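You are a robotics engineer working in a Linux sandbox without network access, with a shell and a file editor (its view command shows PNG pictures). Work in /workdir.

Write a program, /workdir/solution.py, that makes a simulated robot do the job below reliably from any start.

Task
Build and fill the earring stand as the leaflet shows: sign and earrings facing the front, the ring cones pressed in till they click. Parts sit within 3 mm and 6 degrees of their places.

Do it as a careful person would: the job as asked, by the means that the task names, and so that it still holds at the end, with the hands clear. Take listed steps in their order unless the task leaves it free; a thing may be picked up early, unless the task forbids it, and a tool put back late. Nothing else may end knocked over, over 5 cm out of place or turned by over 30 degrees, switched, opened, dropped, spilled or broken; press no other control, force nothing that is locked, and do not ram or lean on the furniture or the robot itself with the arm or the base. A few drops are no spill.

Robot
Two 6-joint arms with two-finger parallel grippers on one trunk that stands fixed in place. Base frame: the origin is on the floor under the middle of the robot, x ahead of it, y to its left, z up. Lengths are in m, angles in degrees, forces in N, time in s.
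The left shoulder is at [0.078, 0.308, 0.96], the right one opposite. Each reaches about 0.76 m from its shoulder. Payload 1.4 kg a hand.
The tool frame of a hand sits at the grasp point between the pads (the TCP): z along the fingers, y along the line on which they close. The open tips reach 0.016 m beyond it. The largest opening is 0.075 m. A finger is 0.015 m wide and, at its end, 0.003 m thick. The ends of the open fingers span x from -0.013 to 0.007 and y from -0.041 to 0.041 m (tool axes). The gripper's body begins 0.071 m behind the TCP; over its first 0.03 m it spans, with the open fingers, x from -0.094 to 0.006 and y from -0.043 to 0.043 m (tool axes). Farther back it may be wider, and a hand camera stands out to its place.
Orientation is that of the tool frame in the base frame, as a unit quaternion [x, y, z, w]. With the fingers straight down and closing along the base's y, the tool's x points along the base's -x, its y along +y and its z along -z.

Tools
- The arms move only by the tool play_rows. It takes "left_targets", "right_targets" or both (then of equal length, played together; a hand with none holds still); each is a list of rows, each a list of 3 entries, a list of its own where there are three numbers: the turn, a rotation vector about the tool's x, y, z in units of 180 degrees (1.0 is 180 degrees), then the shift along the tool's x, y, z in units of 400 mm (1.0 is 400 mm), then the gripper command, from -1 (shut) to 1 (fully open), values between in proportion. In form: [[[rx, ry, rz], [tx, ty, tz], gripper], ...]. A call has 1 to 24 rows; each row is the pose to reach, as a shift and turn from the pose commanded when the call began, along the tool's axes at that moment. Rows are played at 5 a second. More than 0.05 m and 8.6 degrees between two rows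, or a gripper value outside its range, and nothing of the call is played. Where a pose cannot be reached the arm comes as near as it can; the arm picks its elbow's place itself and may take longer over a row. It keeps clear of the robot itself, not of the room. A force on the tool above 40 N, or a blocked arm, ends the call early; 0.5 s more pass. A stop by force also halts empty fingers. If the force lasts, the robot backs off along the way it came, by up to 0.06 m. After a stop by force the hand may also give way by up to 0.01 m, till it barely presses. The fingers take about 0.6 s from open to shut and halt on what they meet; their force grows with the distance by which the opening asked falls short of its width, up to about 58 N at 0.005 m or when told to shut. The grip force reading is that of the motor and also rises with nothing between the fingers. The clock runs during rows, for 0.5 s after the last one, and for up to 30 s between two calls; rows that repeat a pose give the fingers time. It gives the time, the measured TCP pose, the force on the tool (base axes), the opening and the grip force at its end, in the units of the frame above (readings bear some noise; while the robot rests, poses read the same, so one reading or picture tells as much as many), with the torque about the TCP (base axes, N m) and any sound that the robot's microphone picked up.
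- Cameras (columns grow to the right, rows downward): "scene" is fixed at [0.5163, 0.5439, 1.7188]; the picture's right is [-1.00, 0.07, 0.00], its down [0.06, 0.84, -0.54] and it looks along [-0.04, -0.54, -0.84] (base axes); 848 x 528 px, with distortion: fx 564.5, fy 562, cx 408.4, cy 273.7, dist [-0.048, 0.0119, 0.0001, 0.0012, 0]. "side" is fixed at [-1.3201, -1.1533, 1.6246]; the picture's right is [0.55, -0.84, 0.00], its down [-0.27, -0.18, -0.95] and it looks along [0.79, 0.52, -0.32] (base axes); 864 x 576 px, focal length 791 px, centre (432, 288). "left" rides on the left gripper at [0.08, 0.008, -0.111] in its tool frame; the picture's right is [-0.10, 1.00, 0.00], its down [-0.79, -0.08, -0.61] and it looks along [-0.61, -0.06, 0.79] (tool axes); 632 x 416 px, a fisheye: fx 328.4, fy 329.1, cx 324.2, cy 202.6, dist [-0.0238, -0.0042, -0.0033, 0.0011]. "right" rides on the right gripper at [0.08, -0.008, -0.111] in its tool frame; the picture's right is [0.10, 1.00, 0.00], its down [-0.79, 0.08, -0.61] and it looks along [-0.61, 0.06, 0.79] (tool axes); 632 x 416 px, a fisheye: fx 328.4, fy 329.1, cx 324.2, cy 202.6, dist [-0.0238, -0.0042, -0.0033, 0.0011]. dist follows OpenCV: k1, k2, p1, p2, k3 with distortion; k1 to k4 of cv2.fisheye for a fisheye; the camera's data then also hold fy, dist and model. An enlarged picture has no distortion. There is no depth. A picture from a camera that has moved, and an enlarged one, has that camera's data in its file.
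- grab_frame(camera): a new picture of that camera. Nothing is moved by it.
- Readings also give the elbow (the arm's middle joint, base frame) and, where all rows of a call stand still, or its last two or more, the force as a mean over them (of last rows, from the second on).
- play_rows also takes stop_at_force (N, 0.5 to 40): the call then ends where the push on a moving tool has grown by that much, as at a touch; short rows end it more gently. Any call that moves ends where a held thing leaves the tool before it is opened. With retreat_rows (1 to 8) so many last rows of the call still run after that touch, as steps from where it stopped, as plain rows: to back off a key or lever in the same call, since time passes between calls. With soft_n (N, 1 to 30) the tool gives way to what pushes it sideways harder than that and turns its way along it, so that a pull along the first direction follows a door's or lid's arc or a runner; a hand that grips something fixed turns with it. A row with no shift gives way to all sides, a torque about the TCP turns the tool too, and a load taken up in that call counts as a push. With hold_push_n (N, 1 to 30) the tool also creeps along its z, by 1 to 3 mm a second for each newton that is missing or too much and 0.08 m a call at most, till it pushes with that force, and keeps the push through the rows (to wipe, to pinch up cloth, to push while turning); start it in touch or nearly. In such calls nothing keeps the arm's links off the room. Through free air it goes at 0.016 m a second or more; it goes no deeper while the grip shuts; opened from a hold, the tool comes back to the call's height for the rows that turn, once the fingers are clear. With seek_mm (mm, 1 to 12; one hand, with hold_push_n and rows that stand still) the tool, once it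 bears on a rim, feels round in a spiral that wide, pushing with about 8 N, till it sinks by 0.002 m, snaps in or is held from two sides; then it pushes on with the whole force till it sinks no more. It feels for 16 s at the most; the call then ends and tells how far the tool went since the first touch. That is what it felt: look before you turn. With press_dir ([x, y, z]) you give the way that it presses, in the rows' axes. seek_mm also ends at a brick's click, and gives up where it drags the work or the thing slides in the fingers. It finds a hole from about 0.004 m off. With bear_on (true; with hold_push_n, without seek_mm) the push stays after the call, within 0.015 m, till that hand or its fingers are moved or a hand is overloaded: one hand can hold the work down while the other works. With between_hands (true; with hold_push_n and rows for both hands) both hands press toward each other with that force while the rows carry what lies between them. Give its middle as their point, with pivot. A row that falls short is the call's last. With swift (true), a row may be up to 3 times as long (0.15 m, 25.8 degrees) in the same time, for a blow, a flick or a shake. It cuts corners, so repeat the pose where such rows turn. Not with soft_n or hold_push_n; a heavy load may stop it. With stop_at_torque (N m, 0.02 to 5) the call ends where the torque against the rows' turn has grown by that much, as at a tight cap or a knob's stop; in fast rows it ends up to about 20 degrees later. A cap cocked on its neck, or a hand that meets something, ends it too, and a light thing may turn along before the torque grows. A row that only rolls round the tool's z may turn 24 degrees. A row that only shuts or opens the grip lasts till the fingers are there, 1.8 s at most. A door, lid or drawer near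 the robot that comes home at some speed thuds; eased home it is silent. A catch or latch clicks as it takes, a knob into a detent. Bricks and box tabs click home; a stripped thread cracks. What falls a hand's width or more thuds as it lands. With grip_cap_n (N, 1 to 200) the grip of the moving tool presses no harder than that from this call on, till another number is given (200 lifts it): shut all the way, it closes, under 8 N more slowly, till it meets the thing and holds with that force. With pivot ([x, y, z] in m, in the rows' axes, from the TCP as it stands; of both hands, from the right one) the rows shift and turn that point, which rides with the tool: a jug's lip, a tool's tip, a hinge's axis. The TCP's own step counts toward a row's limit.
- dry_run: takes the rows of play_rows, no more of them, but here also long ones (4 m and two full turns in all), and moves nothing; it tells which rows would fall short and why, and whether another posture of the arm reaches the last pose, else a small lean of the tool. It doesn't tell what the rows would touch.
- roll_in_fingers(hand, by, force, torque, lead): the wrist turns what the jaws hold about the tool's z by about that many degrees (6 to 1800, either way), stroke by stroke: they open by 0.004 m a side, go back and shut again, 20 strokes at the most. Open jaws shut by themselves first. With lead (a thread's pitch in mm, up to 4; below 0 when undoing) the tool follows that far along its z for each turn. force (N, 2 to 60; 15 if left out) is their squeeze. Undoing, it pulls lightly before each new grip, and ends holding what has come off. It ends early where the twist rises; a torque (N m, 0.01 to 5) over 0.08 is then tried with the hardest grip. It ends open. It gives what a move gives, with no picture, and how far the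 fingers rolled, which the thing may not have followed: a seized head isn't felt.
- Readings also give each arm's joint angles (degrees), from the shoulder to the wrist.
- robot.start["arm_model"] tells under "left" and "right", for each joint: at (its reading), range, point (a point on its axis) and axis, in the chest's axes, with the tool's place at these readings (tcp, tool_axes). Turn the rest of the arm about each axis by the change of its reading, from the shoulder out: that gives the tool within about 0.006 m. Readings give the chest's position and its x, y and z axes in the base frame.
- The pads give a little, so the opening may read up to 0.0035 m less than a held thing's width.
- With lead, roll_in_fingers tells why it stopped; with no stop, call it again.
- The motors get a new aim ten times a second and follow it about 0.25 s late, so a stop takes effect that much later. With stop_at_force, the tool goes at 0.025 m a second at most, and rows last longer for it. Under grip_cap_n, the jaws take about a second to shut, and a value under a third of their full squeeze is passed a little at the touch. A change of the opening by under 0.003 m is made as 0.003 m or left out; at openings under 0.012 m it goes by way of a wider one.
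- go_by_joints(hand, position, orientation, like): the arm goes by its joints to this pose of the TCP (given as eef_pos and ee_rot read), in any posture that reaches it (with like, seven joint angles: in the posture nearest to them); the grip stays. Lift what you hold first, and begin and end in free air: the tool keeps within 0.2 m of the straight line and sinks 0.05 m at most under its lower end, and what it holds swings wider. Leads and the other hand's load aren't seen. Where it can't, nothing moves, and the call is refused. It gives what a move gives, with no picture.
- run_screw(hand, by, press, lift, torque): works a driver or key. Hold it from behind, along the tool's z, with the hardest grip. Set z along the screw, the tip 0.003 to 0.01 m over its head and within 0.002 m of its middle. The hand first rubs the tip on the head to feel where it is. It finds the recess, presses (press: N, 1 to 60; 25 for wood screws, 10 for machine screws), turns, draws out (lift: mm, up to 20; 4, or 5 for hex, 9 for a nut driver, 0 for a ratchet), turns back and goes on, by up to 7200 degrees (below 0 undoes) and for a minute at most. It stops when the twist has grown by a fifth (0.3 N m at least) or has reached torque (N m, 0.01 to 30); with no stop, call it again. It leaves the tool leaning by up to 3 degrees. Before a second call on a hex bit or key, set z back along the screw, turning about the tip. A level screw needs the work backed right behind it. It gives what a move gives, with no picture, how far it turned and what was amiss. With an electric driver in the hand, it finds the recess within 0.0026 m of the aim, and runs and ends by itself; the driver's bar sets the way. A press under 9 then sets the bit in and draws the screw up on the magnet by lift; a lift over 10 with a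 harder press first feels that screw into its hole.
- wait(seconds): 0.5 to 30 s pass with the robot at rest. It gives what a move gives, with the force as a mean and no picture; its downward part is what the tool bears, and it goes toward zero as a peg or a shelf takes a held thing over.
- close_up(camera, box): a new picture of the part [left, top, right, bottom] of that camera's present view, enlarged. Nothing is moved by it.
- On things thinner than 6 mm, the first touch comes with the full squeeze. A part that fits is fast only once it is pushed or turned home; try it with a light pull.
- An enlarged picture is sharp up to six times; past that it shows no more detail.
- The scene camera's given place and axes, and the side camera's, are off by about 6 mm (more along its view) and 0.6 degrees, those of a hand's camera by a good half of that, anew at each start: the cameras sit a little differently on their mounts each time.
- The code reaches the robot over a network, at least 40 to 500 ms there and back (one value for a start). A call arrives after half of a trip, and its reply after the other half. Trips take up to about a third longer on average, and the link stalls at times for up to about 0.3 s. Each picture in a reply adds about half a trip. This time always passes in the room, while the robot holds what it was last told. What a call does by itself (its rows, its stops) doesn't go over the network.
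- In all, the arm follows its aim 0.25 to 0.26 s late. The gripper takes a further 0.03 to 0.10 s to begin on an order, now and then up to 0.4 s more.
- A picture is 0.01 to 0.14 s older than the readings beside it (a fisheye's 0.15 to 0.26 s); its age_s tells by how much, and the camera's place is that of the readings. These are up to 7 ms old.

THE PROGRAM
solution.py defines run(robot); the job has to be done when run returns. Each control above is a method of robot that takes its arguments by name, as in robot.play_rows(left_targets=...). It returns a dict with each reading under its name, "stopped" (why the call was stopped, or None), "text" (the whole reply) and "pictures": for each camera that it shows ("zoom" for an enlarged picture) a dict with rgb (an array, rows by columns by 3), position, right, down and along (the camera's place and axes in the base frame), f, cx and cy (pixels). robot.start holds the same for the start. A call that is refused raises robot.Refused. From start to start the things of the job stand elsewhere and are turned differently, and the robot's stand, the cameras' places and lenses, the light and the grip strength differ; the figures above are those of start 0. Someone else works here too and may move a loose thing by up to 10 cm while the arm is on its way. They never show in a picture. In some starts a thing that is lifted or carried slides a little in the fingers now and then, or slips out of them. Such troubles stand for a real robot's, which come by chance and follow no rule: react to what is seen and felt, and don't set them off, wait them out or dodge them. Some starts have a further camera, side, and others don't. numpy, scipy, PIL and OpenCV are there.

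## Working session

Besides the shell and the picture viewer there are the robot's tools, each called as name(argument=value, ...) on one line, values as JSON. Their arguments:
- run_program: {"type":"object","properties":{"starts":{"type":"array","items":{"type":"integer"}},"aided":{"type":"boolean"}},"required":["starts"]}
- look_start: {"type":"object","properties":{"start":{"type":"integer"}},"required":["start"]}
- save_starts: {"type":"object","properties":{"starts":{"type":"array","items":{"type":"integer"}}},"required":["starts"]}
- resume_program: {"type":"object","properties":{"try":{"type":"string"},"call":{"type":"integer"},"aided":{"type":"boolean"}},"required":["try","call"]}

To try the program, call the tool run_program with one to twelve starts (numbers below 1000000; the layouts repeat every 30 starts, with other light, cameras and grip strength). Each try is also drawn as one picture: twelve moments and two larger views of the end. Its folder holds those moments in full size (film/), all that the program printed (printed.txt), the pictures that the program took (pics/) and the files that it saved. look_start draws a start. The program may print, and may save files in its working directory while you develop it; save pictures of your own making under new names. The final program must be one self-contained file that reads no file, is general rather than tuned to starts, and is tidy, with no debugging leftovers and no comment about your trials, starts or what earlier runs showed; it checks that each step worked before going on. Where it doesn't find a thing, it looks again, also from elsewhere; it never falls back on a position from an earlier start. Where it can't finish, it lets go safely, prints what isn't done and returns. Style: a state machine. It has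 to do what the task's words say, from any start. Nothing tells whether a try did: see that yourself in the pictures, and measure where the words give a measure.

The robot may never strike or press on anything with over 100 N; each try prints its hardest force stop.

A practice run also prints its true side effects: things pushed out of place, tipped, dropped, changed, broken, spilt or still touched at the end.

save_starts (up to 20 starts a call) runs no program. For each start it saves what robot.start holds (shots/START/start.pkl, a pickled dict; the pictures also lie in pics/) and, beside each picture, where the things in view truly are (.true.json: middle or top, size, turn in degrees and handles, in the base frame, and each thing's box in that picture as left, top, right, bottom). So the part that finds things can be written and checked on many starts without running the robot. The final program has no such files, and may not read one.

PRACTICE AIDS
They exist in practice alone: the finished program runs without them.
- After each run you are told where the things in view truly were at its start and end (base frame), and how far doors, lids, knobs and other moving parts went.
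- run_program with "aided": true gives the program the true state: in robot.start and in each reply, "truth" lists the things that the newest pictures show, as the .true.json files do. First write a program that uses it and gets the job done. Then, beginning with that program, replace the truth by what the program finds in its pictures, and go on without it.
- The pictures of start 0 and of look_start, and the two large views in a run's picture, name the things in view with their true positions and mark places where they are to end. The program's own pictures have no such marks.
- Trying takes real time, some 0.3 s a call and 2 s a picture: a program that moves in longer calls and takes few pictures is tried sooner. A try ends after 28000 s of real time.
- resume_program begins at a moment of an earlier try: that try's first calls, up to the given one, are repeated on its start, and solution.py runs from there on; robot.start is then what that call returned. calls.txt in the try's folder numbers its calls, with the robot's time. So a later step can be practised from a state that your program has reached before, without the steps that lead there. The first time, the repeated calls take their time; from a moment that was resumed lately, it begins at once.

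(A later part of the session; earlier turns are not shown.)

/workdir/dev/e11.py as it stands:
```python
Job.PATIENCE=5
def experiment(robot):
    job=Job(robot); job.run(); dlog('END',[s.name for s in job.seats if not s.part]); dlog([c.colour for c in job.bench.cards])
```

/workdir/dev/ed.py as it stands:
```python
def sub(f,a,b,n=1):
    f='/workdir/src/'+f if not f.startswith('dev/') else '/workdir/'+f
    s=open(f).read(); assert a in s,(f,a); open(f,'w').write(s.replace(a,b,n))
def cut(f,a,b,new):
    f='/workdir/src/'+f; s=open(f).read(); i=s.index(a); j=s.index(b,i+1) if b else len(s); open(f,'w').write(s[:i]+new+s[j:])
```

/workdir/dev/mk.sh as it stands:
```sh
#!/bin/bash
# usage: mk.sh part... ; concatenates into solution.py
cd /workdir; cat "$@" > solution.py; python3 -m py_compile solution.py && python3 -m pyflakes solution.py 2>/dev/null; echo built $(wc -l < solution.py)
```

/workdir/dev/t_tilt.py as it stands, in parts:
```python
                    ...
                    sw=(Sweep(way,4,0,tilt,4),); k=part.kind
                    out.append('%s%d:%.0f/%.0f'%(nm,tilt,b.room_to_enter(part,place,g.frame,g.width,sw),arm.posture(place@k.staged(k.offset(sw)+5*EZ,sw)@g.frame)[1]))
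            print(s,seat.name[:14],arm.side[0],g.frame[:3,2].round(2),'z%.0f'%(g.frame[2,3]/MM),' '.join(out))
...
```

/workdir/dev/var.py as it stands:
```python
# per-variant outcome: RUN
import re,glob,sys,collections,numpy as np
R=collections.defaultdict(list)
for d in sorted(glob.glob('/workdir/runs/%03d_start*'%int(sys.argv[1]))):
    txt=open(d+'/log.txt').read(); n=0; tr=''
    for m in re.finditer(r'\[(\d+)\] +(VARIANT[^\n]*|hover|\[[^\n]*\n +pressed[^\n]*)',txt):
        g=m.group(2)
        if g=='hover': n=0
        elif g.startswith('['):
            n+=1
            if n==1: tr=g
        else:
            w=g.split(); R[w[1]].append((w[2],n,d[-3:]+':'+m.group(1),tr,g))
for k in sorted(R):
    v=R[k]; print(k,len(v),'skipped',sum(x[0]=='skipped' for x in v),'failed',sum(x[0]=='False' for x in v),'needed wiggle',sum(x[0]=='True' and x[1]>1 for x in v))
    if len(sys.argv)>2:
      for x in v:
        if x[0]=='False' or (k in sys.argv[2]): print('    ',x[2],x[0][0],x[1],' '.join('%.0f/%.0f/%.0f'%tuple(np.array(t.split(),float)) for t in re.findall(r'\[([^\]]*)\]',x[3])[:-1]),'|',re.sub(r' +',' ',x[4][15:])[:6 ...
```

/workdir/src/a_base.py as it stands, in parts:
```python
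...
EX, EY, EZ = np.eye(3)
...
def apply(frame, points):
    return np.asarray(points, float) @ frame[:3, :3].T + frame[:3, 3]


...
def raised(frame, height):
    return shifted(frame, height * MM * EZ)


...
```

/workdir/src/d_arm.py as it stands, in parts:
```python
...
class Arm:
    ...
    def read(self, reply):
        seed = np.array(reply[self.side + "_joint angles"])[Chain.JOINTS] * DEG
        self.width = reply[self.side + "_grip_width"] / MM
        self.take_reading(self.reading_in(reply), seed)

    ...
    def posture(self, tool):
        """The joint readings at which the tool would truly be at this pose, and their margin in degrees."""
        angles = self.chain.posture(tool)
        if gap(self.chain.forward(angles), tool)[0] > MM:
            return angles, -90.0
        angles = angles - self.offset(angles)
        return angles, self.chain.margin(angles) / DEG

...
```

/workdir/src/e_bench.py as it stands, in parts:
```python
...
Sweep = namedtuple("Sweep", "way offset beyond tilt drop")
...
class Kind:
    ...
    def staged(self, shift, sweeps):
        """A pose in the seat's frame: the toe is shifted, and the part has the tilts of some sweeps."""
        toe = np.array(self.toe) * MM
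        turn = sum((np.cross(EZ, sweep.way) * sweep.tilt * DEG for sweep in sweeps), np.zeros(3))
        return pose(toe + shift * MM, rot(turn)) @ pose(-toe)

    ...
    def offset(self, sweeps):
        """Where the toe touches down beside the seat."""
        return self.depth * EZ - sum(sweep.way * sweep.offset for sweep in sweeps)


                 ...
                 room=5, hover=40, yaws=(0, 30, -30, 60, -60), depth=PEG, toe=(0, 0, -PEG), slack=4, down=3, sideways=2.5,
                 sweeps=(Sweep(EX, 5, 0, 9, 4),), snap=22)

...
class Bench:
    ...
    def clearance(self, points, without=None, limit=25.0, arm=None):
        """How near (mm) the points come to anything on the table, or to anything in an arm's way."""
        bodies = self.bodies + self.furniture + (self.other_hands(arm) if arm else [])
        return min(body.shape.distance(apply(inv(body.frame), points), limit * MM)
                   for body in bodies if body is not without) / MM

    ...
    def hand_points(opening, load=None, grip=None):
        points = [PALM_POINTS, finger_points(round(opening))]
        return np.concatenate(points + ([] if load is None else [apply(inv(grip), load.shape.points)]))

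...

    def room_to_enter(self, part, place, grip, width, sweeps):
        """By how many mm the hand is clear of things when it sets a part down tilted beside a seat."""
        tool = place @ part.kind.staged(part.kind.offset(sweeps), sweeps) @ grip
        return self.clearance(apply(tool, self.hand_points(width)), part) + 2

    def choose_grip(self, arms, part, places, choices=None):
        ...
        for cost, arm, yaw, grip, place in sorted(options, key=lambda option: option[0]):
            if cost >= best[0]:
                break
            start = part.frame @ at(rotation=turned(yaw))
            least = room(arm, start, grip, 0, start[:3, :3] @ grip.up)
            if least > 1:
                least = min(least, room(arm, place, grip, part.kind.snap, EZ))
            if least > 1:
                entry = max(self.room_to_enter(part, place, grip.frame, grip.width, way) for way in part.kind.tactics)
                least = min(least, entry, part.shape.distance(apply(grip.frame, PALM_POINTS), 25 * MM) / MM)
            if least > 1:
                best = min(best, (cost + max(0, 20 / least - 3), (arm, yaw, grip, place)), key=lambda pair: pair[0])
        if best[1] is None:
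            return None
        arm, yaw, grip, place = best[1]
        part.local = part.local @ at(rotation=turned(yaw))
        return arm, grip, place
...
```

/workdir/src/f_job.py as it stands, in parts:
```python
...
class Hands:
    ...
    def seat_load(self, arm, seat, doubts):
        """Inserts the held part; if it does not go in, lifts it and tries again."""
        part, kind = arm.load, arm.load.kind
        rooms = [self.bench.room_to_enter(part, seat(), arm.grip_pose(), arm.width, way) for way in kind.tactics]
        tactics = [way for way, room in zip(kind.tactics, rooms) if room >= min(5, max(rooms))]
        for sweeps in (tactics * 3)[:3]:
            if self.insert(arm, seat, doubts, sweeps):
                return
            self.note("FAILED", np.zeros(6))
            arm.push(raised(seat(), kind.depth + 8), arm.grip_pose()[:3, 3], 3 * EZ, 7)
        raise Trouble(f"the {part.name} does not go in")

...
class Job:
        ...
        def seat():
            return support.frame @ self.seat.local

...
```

```bash
cd /workdir && python3 dev/var.py 32 BE | cut -c1-130 | awk '/^[A-E]/{print; k=0; next} {k++; if (k%2==0) print}'; grep -B3 FAILED runs/032_*/log.txt | grep -v look | cut -c1-220
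```

```text
A 32 skipped 0 failed 1 needed wiggle 0
B 32 skipped 0 failed 0 needed wiggle 0
     190:491 T 1 -4/-2/10 -1/1/8 -1/1/6 0/2/5 -0/2/1 -2/0/1 0/0/1 | left [ 0.87 0.49 -0. ] 12 22 [-0.1 -0.1 0.1] ('ring cone', [
     190:767 T 1 1/-2/10 1/-2/10 -2/-0/6 -2/-0/5 -2/1/1 -1/0/1 -0/-0/1 | left [-0.87 0.49 0. ] 12 16 [ 0.1 0. -0.1] ('stepped chee
     191:435 T 1 0/-0/5 0/1/5 1/2/4 0/2/4 -1/3/0 -0/1/0 0/1/1 | left [-0.51 0.86 0. ] 13 15 [ 0.1 0. -0. ] ('ring cone', [0.
     191:813 T 1 2/-3/11 2/-2/11 -1/-0/10 -1/2/9 -2/2/0 -1/0/0 0/1/1 | left [-0.71 0.71 0. ] 11 22 [ 0.1 0. -0.1] ('stepped cheek'
     192:444 T 1 -3/0/7 -1/1/4 -0/2/4 0/2/4 1/2/0 -1/0/0 0/-0/1 | left [ 0.87 0.49 -0. ] 11 18 [-0. -0.1 0. ] ('ring cone', [0
     192:791 T 1 2/-4/10 -0/-1/6 -1/-1/4 -2/-0/3 -2/1/-0 -0/-0/-0 0/0/1 | left [-0.73 0.68 0. ] 13 23 [ 0.3 0.1 -0.3] ('stepped ch
     193:473 T 1 2/-2/10 2/-1/10 0/-1/10 -3/1/6 -1/1/1 -0/-0/1 -0/0/1 | left [-0.72 0.7 0. ] 12 9 [ 0.1 0.5 -0.1] ('ring cone', [0
     193:802 T 1 -1/-1/8 -2/-2/5 -1/-1/4 -2/-0/4 -3/0/1 -2/-1/1 -1/-1/2 | left [-0.72 0.7 0. ] 10 24 [ 0.1 -0. -0.1] ('stepped che
     194:396 T 1 2/-4/10 2/-3/10 -2/-0/6 -2/-0/4 -1/1/0 -1/0/1 -0/-0/2 | left [-0.72 0.7 0. ] 11 9 [ 0.3 0.2 -0.3] ('ring cone', [
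     194:670 T 1 4/-2/10 4/-2/10 1/0/9 0/1/9 -1/-1/1 1/-2/1 -0/-1/1 | left [-0.87 0.49 0. ] 12 13 [ 0.1 0. -0.1] ('stepped cheek',
     195:432 T 1 2/-4/10 2/-3/10 -1/2/8 -1/2/5 -1/3/0 -0/1/0 0/1/1 | left [-0.5 0.87 0. ] 11 17 [ 0. -0.1 -0. ] ('ring cone', [0.
     195:818 T 1 2/-1/10 2/-1/10 2/0/10 -0/2/9 -3/1/1 -1/-0/1 -0/-0/1 | left [-0.71 0.7 0. ] 11 24 [ 0.1 0.1 -0.1] ('stepped cheek
     196:419 T 1 -4/-1/9 -1/2/5 -0/2/4 0/2/4 1/1/0 -1/0/-0 0/0/1 | left [ 0.87 0.5 -0. ] 11 17 [-0.1 -0. 0.1] ('ring cone', [0.
     196:790 T 1 2/-4/10 2/-4/10 2/-3/9 -2/0/6 -1/1/0 0/0/-0 0/0/1 | left [-0.71 0.71 0. ] 12 16 [ 0.1 0.1 -0.1] ('stepped cheek'
     197:498 T 1 -4/-1/10 -1/2/6 0/2/5 1/2/5 0/2/0 -2/0/0 0/0/1 | left [ 0.86 0.51 -0. ] 11 18 [ 0.1 -0. -0.1] ('ring cone', [
     197:774 T 1 3/-2/11 2/-2/11 0/1/10 -0/2/10 -2/1/1 -1/-0/1 -0/0/1 | left [-0.71 0.7 0. ] 11 22 [ 0.1 0.3 -0.1] ('stepped cheek
C 32 skipped 4 failed 0 needed wiggle 0
D 32 skipped 5 failed 0 needed wiggle 0
E 32 skipped 0 failed 0 needed wiggle 0
     190:465 T 1 -3/1/9 -1/1/6 -2/-0/6 -2/-1/6 -0/0/2 -0/1/2 0/0/1 | left [ 0.49 -0.87 -0. ] 14 18 [-0. -0.2 0. ] ('ring cone', [
     190:743 T 1 -2/-3/11 -2/-1/9 -1/1/8 -0/2/7 -1/1/2 -1/1/2 0/0/1 | left [ 0.49 0.87 -0. ] 14 21 [ 0.1 -0.1 -0.1] ('stepped chee
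     191:409 T 1 -3/-1/9 -1/0/5 -0/0/5 1/1/5 1/3/2 -1/2/2 0/0/1 | left [ 0.86 0.51 -0. ] 8 8 [ 0. -0. -0.] ('ring cone', [0.35
     191:793 T 1 -3/-3/10 -1/0/7 -0/0/6 0/0/5 0/2/1 -0/0/1 1/1/1 | left [ 0.71 0.71 -0. ] 17 18 [ 0. -0.1 -0. ] ('stepped cheek
     192:421 T 1 -1/2/7 -2/1/5 -2/0/5 -1/0/5 -0/2/1 -0/2/1 -0/0/1 | left [ 0.49 -0.87 -0. ] 14 14 [-0.1 -0.1 0.1] ('ring cone', 
     192:771 T 1 -4/-3/10 -3/-2/10 1/1/7 1/1/6 1/0/1 0/-1/0 1/0/1 | left [ 0.68 0.73 -0. ] 18 19 [ 0.3 -0.2 -0.3] ('stepped chee
     193:444 T 1 -4/-3/11 -2/-1/10 -1/1/6 -0/1/5 0/1/1 -0/-1/1 -0/-0/1 | left [ 0.7 0.72 -0. ] 12 9 [ 0.2 0.2 -0.2] ('ring cone', 
     193:782 T 1 -3/-3/10 -2/-1/10 0/1/7 1/1/6 -1/-1/1 -0/-1/1 0/-0/1 | left [ 0.7 0.72 -0. ] 15 20 [ 0.1 -0.2 -0.1] ('stepped che
     194:370 T 1 -2/-3/9 -1/-0/4 -0/-0/4 0/0/4 -1/0/2 -2/-1/2 0/0/1 | left [ 0.7 0.72 -0. ] 11 13 [ 0.1 0. -0.2] ('ring cone', [0.
     194:648 T 1 -2/-3/10 -0/-1/7 -0/-0/6 0/0/5 0/-1/1 0/-2/1 -0/-1/1 | left [ 0.49 0.87 -0. ] 13 20 [ 0.1 -0.1 -0.1] ('stepped ch
     195:410 T 1 -4/-1/10 -1/0/6 -0/0/6 0/0/6 2/2/2 0/1/2 -0/0/1 | left [ 0.87 0.5 -0. ] 8 10 [-0.1 -0.1 0. ] ('ring cone', [0.
     195:798 T 1 -3/-2/6 -2/-1/6 -2/-1/6 -1/-1/6 0/1/1 0/1/1 -0/0/1 | left [ 0.7 0.71 -0. ] 15 19 [ 0.1 0. -0.1] ('stepped cheek',
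     196:399 T 1 -2/2/6 -1/2/5 -0/2/5 -2/1/5 -0/1/1 -1/1/0 0/0/1 | left [ 0.5 -0.87 -0. ] 13 12 [-0.1 -0.2 0.1] ('ring cone', [
     196:770 T 1 -3/-3/10 -1/-0/8 0/-0/5 0/0/5 1/1/1 0/-0/1 1/1/1 | left [ 0.71 0.71 -0. ] 16 17 [ 0.1 -0. -0.1] ('stepped cheek
     197:475 T 1 -2/4/10 -2/3/10 -2/0/6 -1/0/5 -1/1/1 -2/1/1 -0/1/1 | left [ 0.51 -0.86 -0. ] 14 13 [-0. -0.1 0. ] ('ring cone', [
     197:754 T 1 -3/-3/11 -1/-0/7 -1/-0/6 -0/-1/5 1/1/1 -0/-0/1 -0/0/1 | left [ 0.7 0.71 -0. ] 16 18 [ 0. 0.1 -0.1] ('stepped chee
runs/032_start191/log.txt-[344]    [-5.1  1.9 10.2] [-4.3  1.  10.2] [ 3.5  2.3 10.8] [ 4.5  2.7 10.6] [ 3.9  2.6 10.1] [4.2 1.4 9.9]
runs/032_start191/log.txt-      pressed [ 4.2  1.8 10.3] [-1.4 -1.3 -0.2]
runs/032_start191/log.txt:[344]    FAILED [0. 0. 0.] [0. 0. 0.]
--
runs/032_start195/log.txt-[692]    [-5.6 -0.9  9.9] [-5.  -1.2  9.9] [ 0.9 -2.3 10.4] [ 3.4 -2.8 10.4] [ 3.8 -2.9  9.4] [ 3.9 -2.5  9. ]
runs/032_start195/log.txt-      pressed [ 4.7 -1.1 10.5] [ 0.3 -1.1 -0.8]
runs/032_start195/log.txt:[692]    FAILED [0. 0. 0.] [0. 0. 0.]
```

```bash
cd /workdir && cat > /tmp/p2.py <<'EOF'
exec(open('/workdir/dev/ed.py').read())
sub('e_bench.py','sweeps=(Sweep(EX, 5, 0, 9, 4),), snap=22)','sweeps=(Sweep(EY, 4, 0, 17, 4),), snap=22)')
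sub('e_bench.py','''    def room_to_enter(self, part, place, grip, width, sweeps):
        """By how many mm the hand is clear of things when it sets a part down tilted beside a seat."""
        tool = place @ part.kind.staged(part.kind.offset(sweeps), sweeps) @ grip
        return self.clearance(apply(tool, self.hand_points(width)), part) + 2
''','''    def room_to_enter(self, arm, part, place, grip, width, sweeps):
        """By how many mm or degrees the hand is clear when it sets a part down tilted beside a seat."""
        tool = place @ part.kind.staged(part.kind.offset(sweeps), sweeps) @ grip
        return min(self.clearance(apply(tool, self.hand_points(width)), part) + 2, arm.posture(raised(tool, 12))[1])
''')
sub('e_bench.py','self.room_to_enter(part, place, grip.frame','self.room_to_enter(arm, part, place, grip.frame')
sub('f_job.py','self.bench.room_to_enter(part, seat()','self.bench.room_to_enter(arm, part, seat()')
EOF
python3 /tmp/p2.py; sed -i 's/b.room_to_enter(part,place/b.room_to_enter(arm,part,place/' dev/t_tilt.py; cat dev/t_all.py | head -30; (time python3 dev/t_all.py 0 0,2,4,5,18,3) 2>&1 | cut -c1-220 | tail -30
```

```text
__name__='x'
exec(open('/workdir/dev/t_ho.py').read())
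rng=np.random.default_rng(int(sys.argv[1]))
for s in map(int,sys.argv[2].split(',')):
  for err in ((12,-6,-2.5),(12,6,2.5),(3,0,0)):
    job,b,T=setup(s); b.base.rest_on(b.tray,job.working_place()@at(err[0]*(job.working_place()[0,3]<b.base.frame[0,3]-.02),err[1],0,turned(err[2])))
    for r,(c,yaw,_) in zip(b.rails,[((-157,330,11),-90,0),((-175,-300,11),-90,0),((-132,-300,11),-90,0)]): put(b,r,c,yaw,0)
    for c,col in zip(b.cards,['red','blue','green']*3): c.colour=col
    out=[]; t=time.time()
    for seat in job.seats:
        place=job.support_of(seat).frame@seat.local; used=[x.part for x in job.seats]; ch=None
        for part in b.parts:
            if seat.takes(part) and part not in used:
                ch=b.choose_grip(job.arms,part,[(0,place)]); last=part
                if ch: break
        part=last
        if ch:
            arm,grip,_=ch; r=b.room_for(arm,part,place@grip.frame,grip.width+2*part.kind.room,part.kind.snap)
            e=[b.room_to_enter(part,place,grip.frame,grip.width,w) for w in part.kind.tactics]
            extra={'sign':'y%.0f'%(grip.frame[1,3]/MM),'ring cone':'Y%.0f e%.0f/%.0f'%(math.atan2(grip.frame[1,2],grip.frame[0,2])/DEG,*e)}.get(part.name,'')
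            if part.name!='card' or min(r,max(e))<3: out.append('%s %s%.0f%s r%.0f'%(part.name[:4],arm.side[0],math.acos(-grip.frame[2,2])/DEG,extra,min(r,max(e))))
        else: out.append('NONE '+seat.name)
        part.rest_on(job.support_of(seat),place); seat.part=part
    print(s,err,(b.base.frame[:2,3]/MM).round(),'|'.join(out),'%.0fs'%(time.time()-t),flush=True)
Traceback (most recent call last):
  File "/workdir/dev/t_all.py", line 19, in <module>
    e=[b.room_to_enter(part,place,grip.frame,grip.width,w) for w in part.kind.tactics]
       ~~~~~~~~~~~~~~~^^^^^^^^^^^^^^^^^^^^^^^^^^^^^^^^^^^^
TypeError: Bench.room_to_enter() missing 1 required positional argument: 'sweeps'

real	0m0.476s
user	0m0.578s
sys	0m0.059s
```

```bash
cd /workdir && sed -i 's/b.room_to_enter(part,place/b.room_to_enter(arm,part,place/' dev/t_all.py; (time python3 dev/t_all.py 0 0,2,4,5,18,3) 2>&1 | cut -c1-220 | tail -30
```

```text
0 (12, -6, -2.5) [432. -23.] chee l50 r7|chee l42 r16|rail l40 r6|rail r20 r3|rail r5 r4|sign l64y75 r4|ring l39Y-60 e12/12 r5|ring l39Y45 e13/12 r6 8s
0 (12, 6, 2.5) [432. -11.] chee l50 r6|chee l42 r16|rail l40 r7|rail r20 r3|rail r5 r4|sign l56y45 r5|ring l39Y-60 e12/12 r5|ring l39Y45 e13/10 r6 7s
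0 (3, 0, 0) [423. -17.] chee l42 r5|chee l42 r17|rail l30 r4|rail r20 r3|rail r5 r4|sign l56y45 r4|ring l39Y-60 e12/12 r5|ring l39Y45 e13/12 r6 7s
2 (12, -6, -2.5) [432.  82.] chee l42 r12|chee l42 r19|rail l30 r5|rail r20 r3|rail r20 r3|sign l56y30 r2|ring l39Y-60 e12/13 r5|ring l39Y45 e13/12 r6 9s
2 (12, 6, 2.5) [432.  94.] chee l42 r12|chee l42 r20|rail l20 r7|rail r30 r3|rail r20 r3|sign l56y45 r5|ring l32Y30 e11/9 r5|ring l39Y45 e13/12 r6 9s
2 (3, 0, 0) [423.  88.] chee l42 r12|chee l42 r20|rail l20 r7|rail r20 r3|rail r20 r3|sign l56y45 r4|ring l39Y-60 e12/13 r5|ring l39Y60 e13/5 r5 8s
4 (12, -6, -2.5) [420. -23.] chee l42 r5|chee l42 r16|rail l30 r4|rail r5 r4|rail r5 r4|sign l56y45 r3|ring l39Y-60 e12/13 r5|ring l39Y45 e13/12 r6 8s
4 (12, 6, 2.5) [420. -11.] chee l42 r5|chee l42 r17|rail l30 r5|rail r20 r3|rail r5 r4|sign l56y45 r6|ring l39Y-60 e12/13 r5|ring l39Y45 e13/8 r6 7s
4 (3, 0, 0) [420. -17.] chee l42 r5|chee l42 r17|rail l30 r4|rail r20 r3|rail r5 r4|sign l56y45 r5|ring l39Y-60 e12/13 r5|ring l39Y45 e13/11 r6 7s
5 (12, -6, -2.5) [432. -73.] chee r58 r22|chee l42 r14|rail l40 r3|rail r5 r4|rail r5 r4|sign l64y75 r4|ring l39Y-60 e12/8 r5|ring l39Y45 e13/5 r6 9s
5 (12, 6, 2.5) [432. -61.] chee r58 r22|chee l42 r14|rail l40 r5|rail r5 r4|rail r5 r4|sign l56y45 r4|ring l39Y-60 e12/8 r5|ring l39Y45 e13/-0 r6 8s
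5 (3, 0, 0) [423. -67.] chee r58 r22|chee l42 r14|rail l40 r5|rail r5 r4|rail r5 r4|sign l56y45 r3|ring l39Y-60 e12/8 r5|ring l39Y45 e13/3 r6 7s
18 (12, -6, -2.5) [432. -23.] chee l50 r7|chee l42 r16|rail l40 r6|rail r20 r3|rail r5 r4|sign l64y75 r4|ring l39Y-60 e12/12 r5|ring l39Y45 e13/12 r6 8s
18 (12, 6, 2.5) [432. -11.] chee l50 r6|chee l42 r16|rail l30 r4|rail r20 r3|rail r5 r4|sign l56y45 r5|ring l39Y-60 e12/12 r5|ring l39Y45 e13/10 r6 8s
18 (3, 0, 0) [423. -17.] chee l42 r5|chee l42 r17|rail l30 r4|rail r20 r3|rail r5 r4|sign l56y45 r4|ring l39Y-60 e12/12 r5|ring l39Y45 e13/12 r6 8s
3 (12, -6, -2.5) [432.  32.] chee l42 r9|chee l42 r18|rail l30 r5|rail r20 r3|rail r20 r3|sign l56y45 r2|ring l39Y-60 e12/13 r5|ring l39Y45 e13/12 r6 7s
3 (12, 6, 2.5) [432.  44.] chee l42 r9|chee l42 r18|rail l30 r5|rail r20 r2|rail r20 r3|sign l56y45 r5|ring l32Y30 e11/-1 r5|ring l39Y45 e13/12 r6 7s
3 (3, 0, 0) [423.  38.] chee l42 r9|chee l42 r19|rail l30 r5|rail r20 r3|rail r20 r3|sign l56y45 r5|ring l39Y-60 e12/13 r5|ring l39Y45 e13/12 r6 7s

real	2m18.513s
user	2m18.589s
sys	0m0.100s
```

```bash
cd /workdir && cp -r src old/src_033 && dev/mk.sh $(cat dev/core) src/dev.py dev/e11.py
```

```text
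built 2093
```

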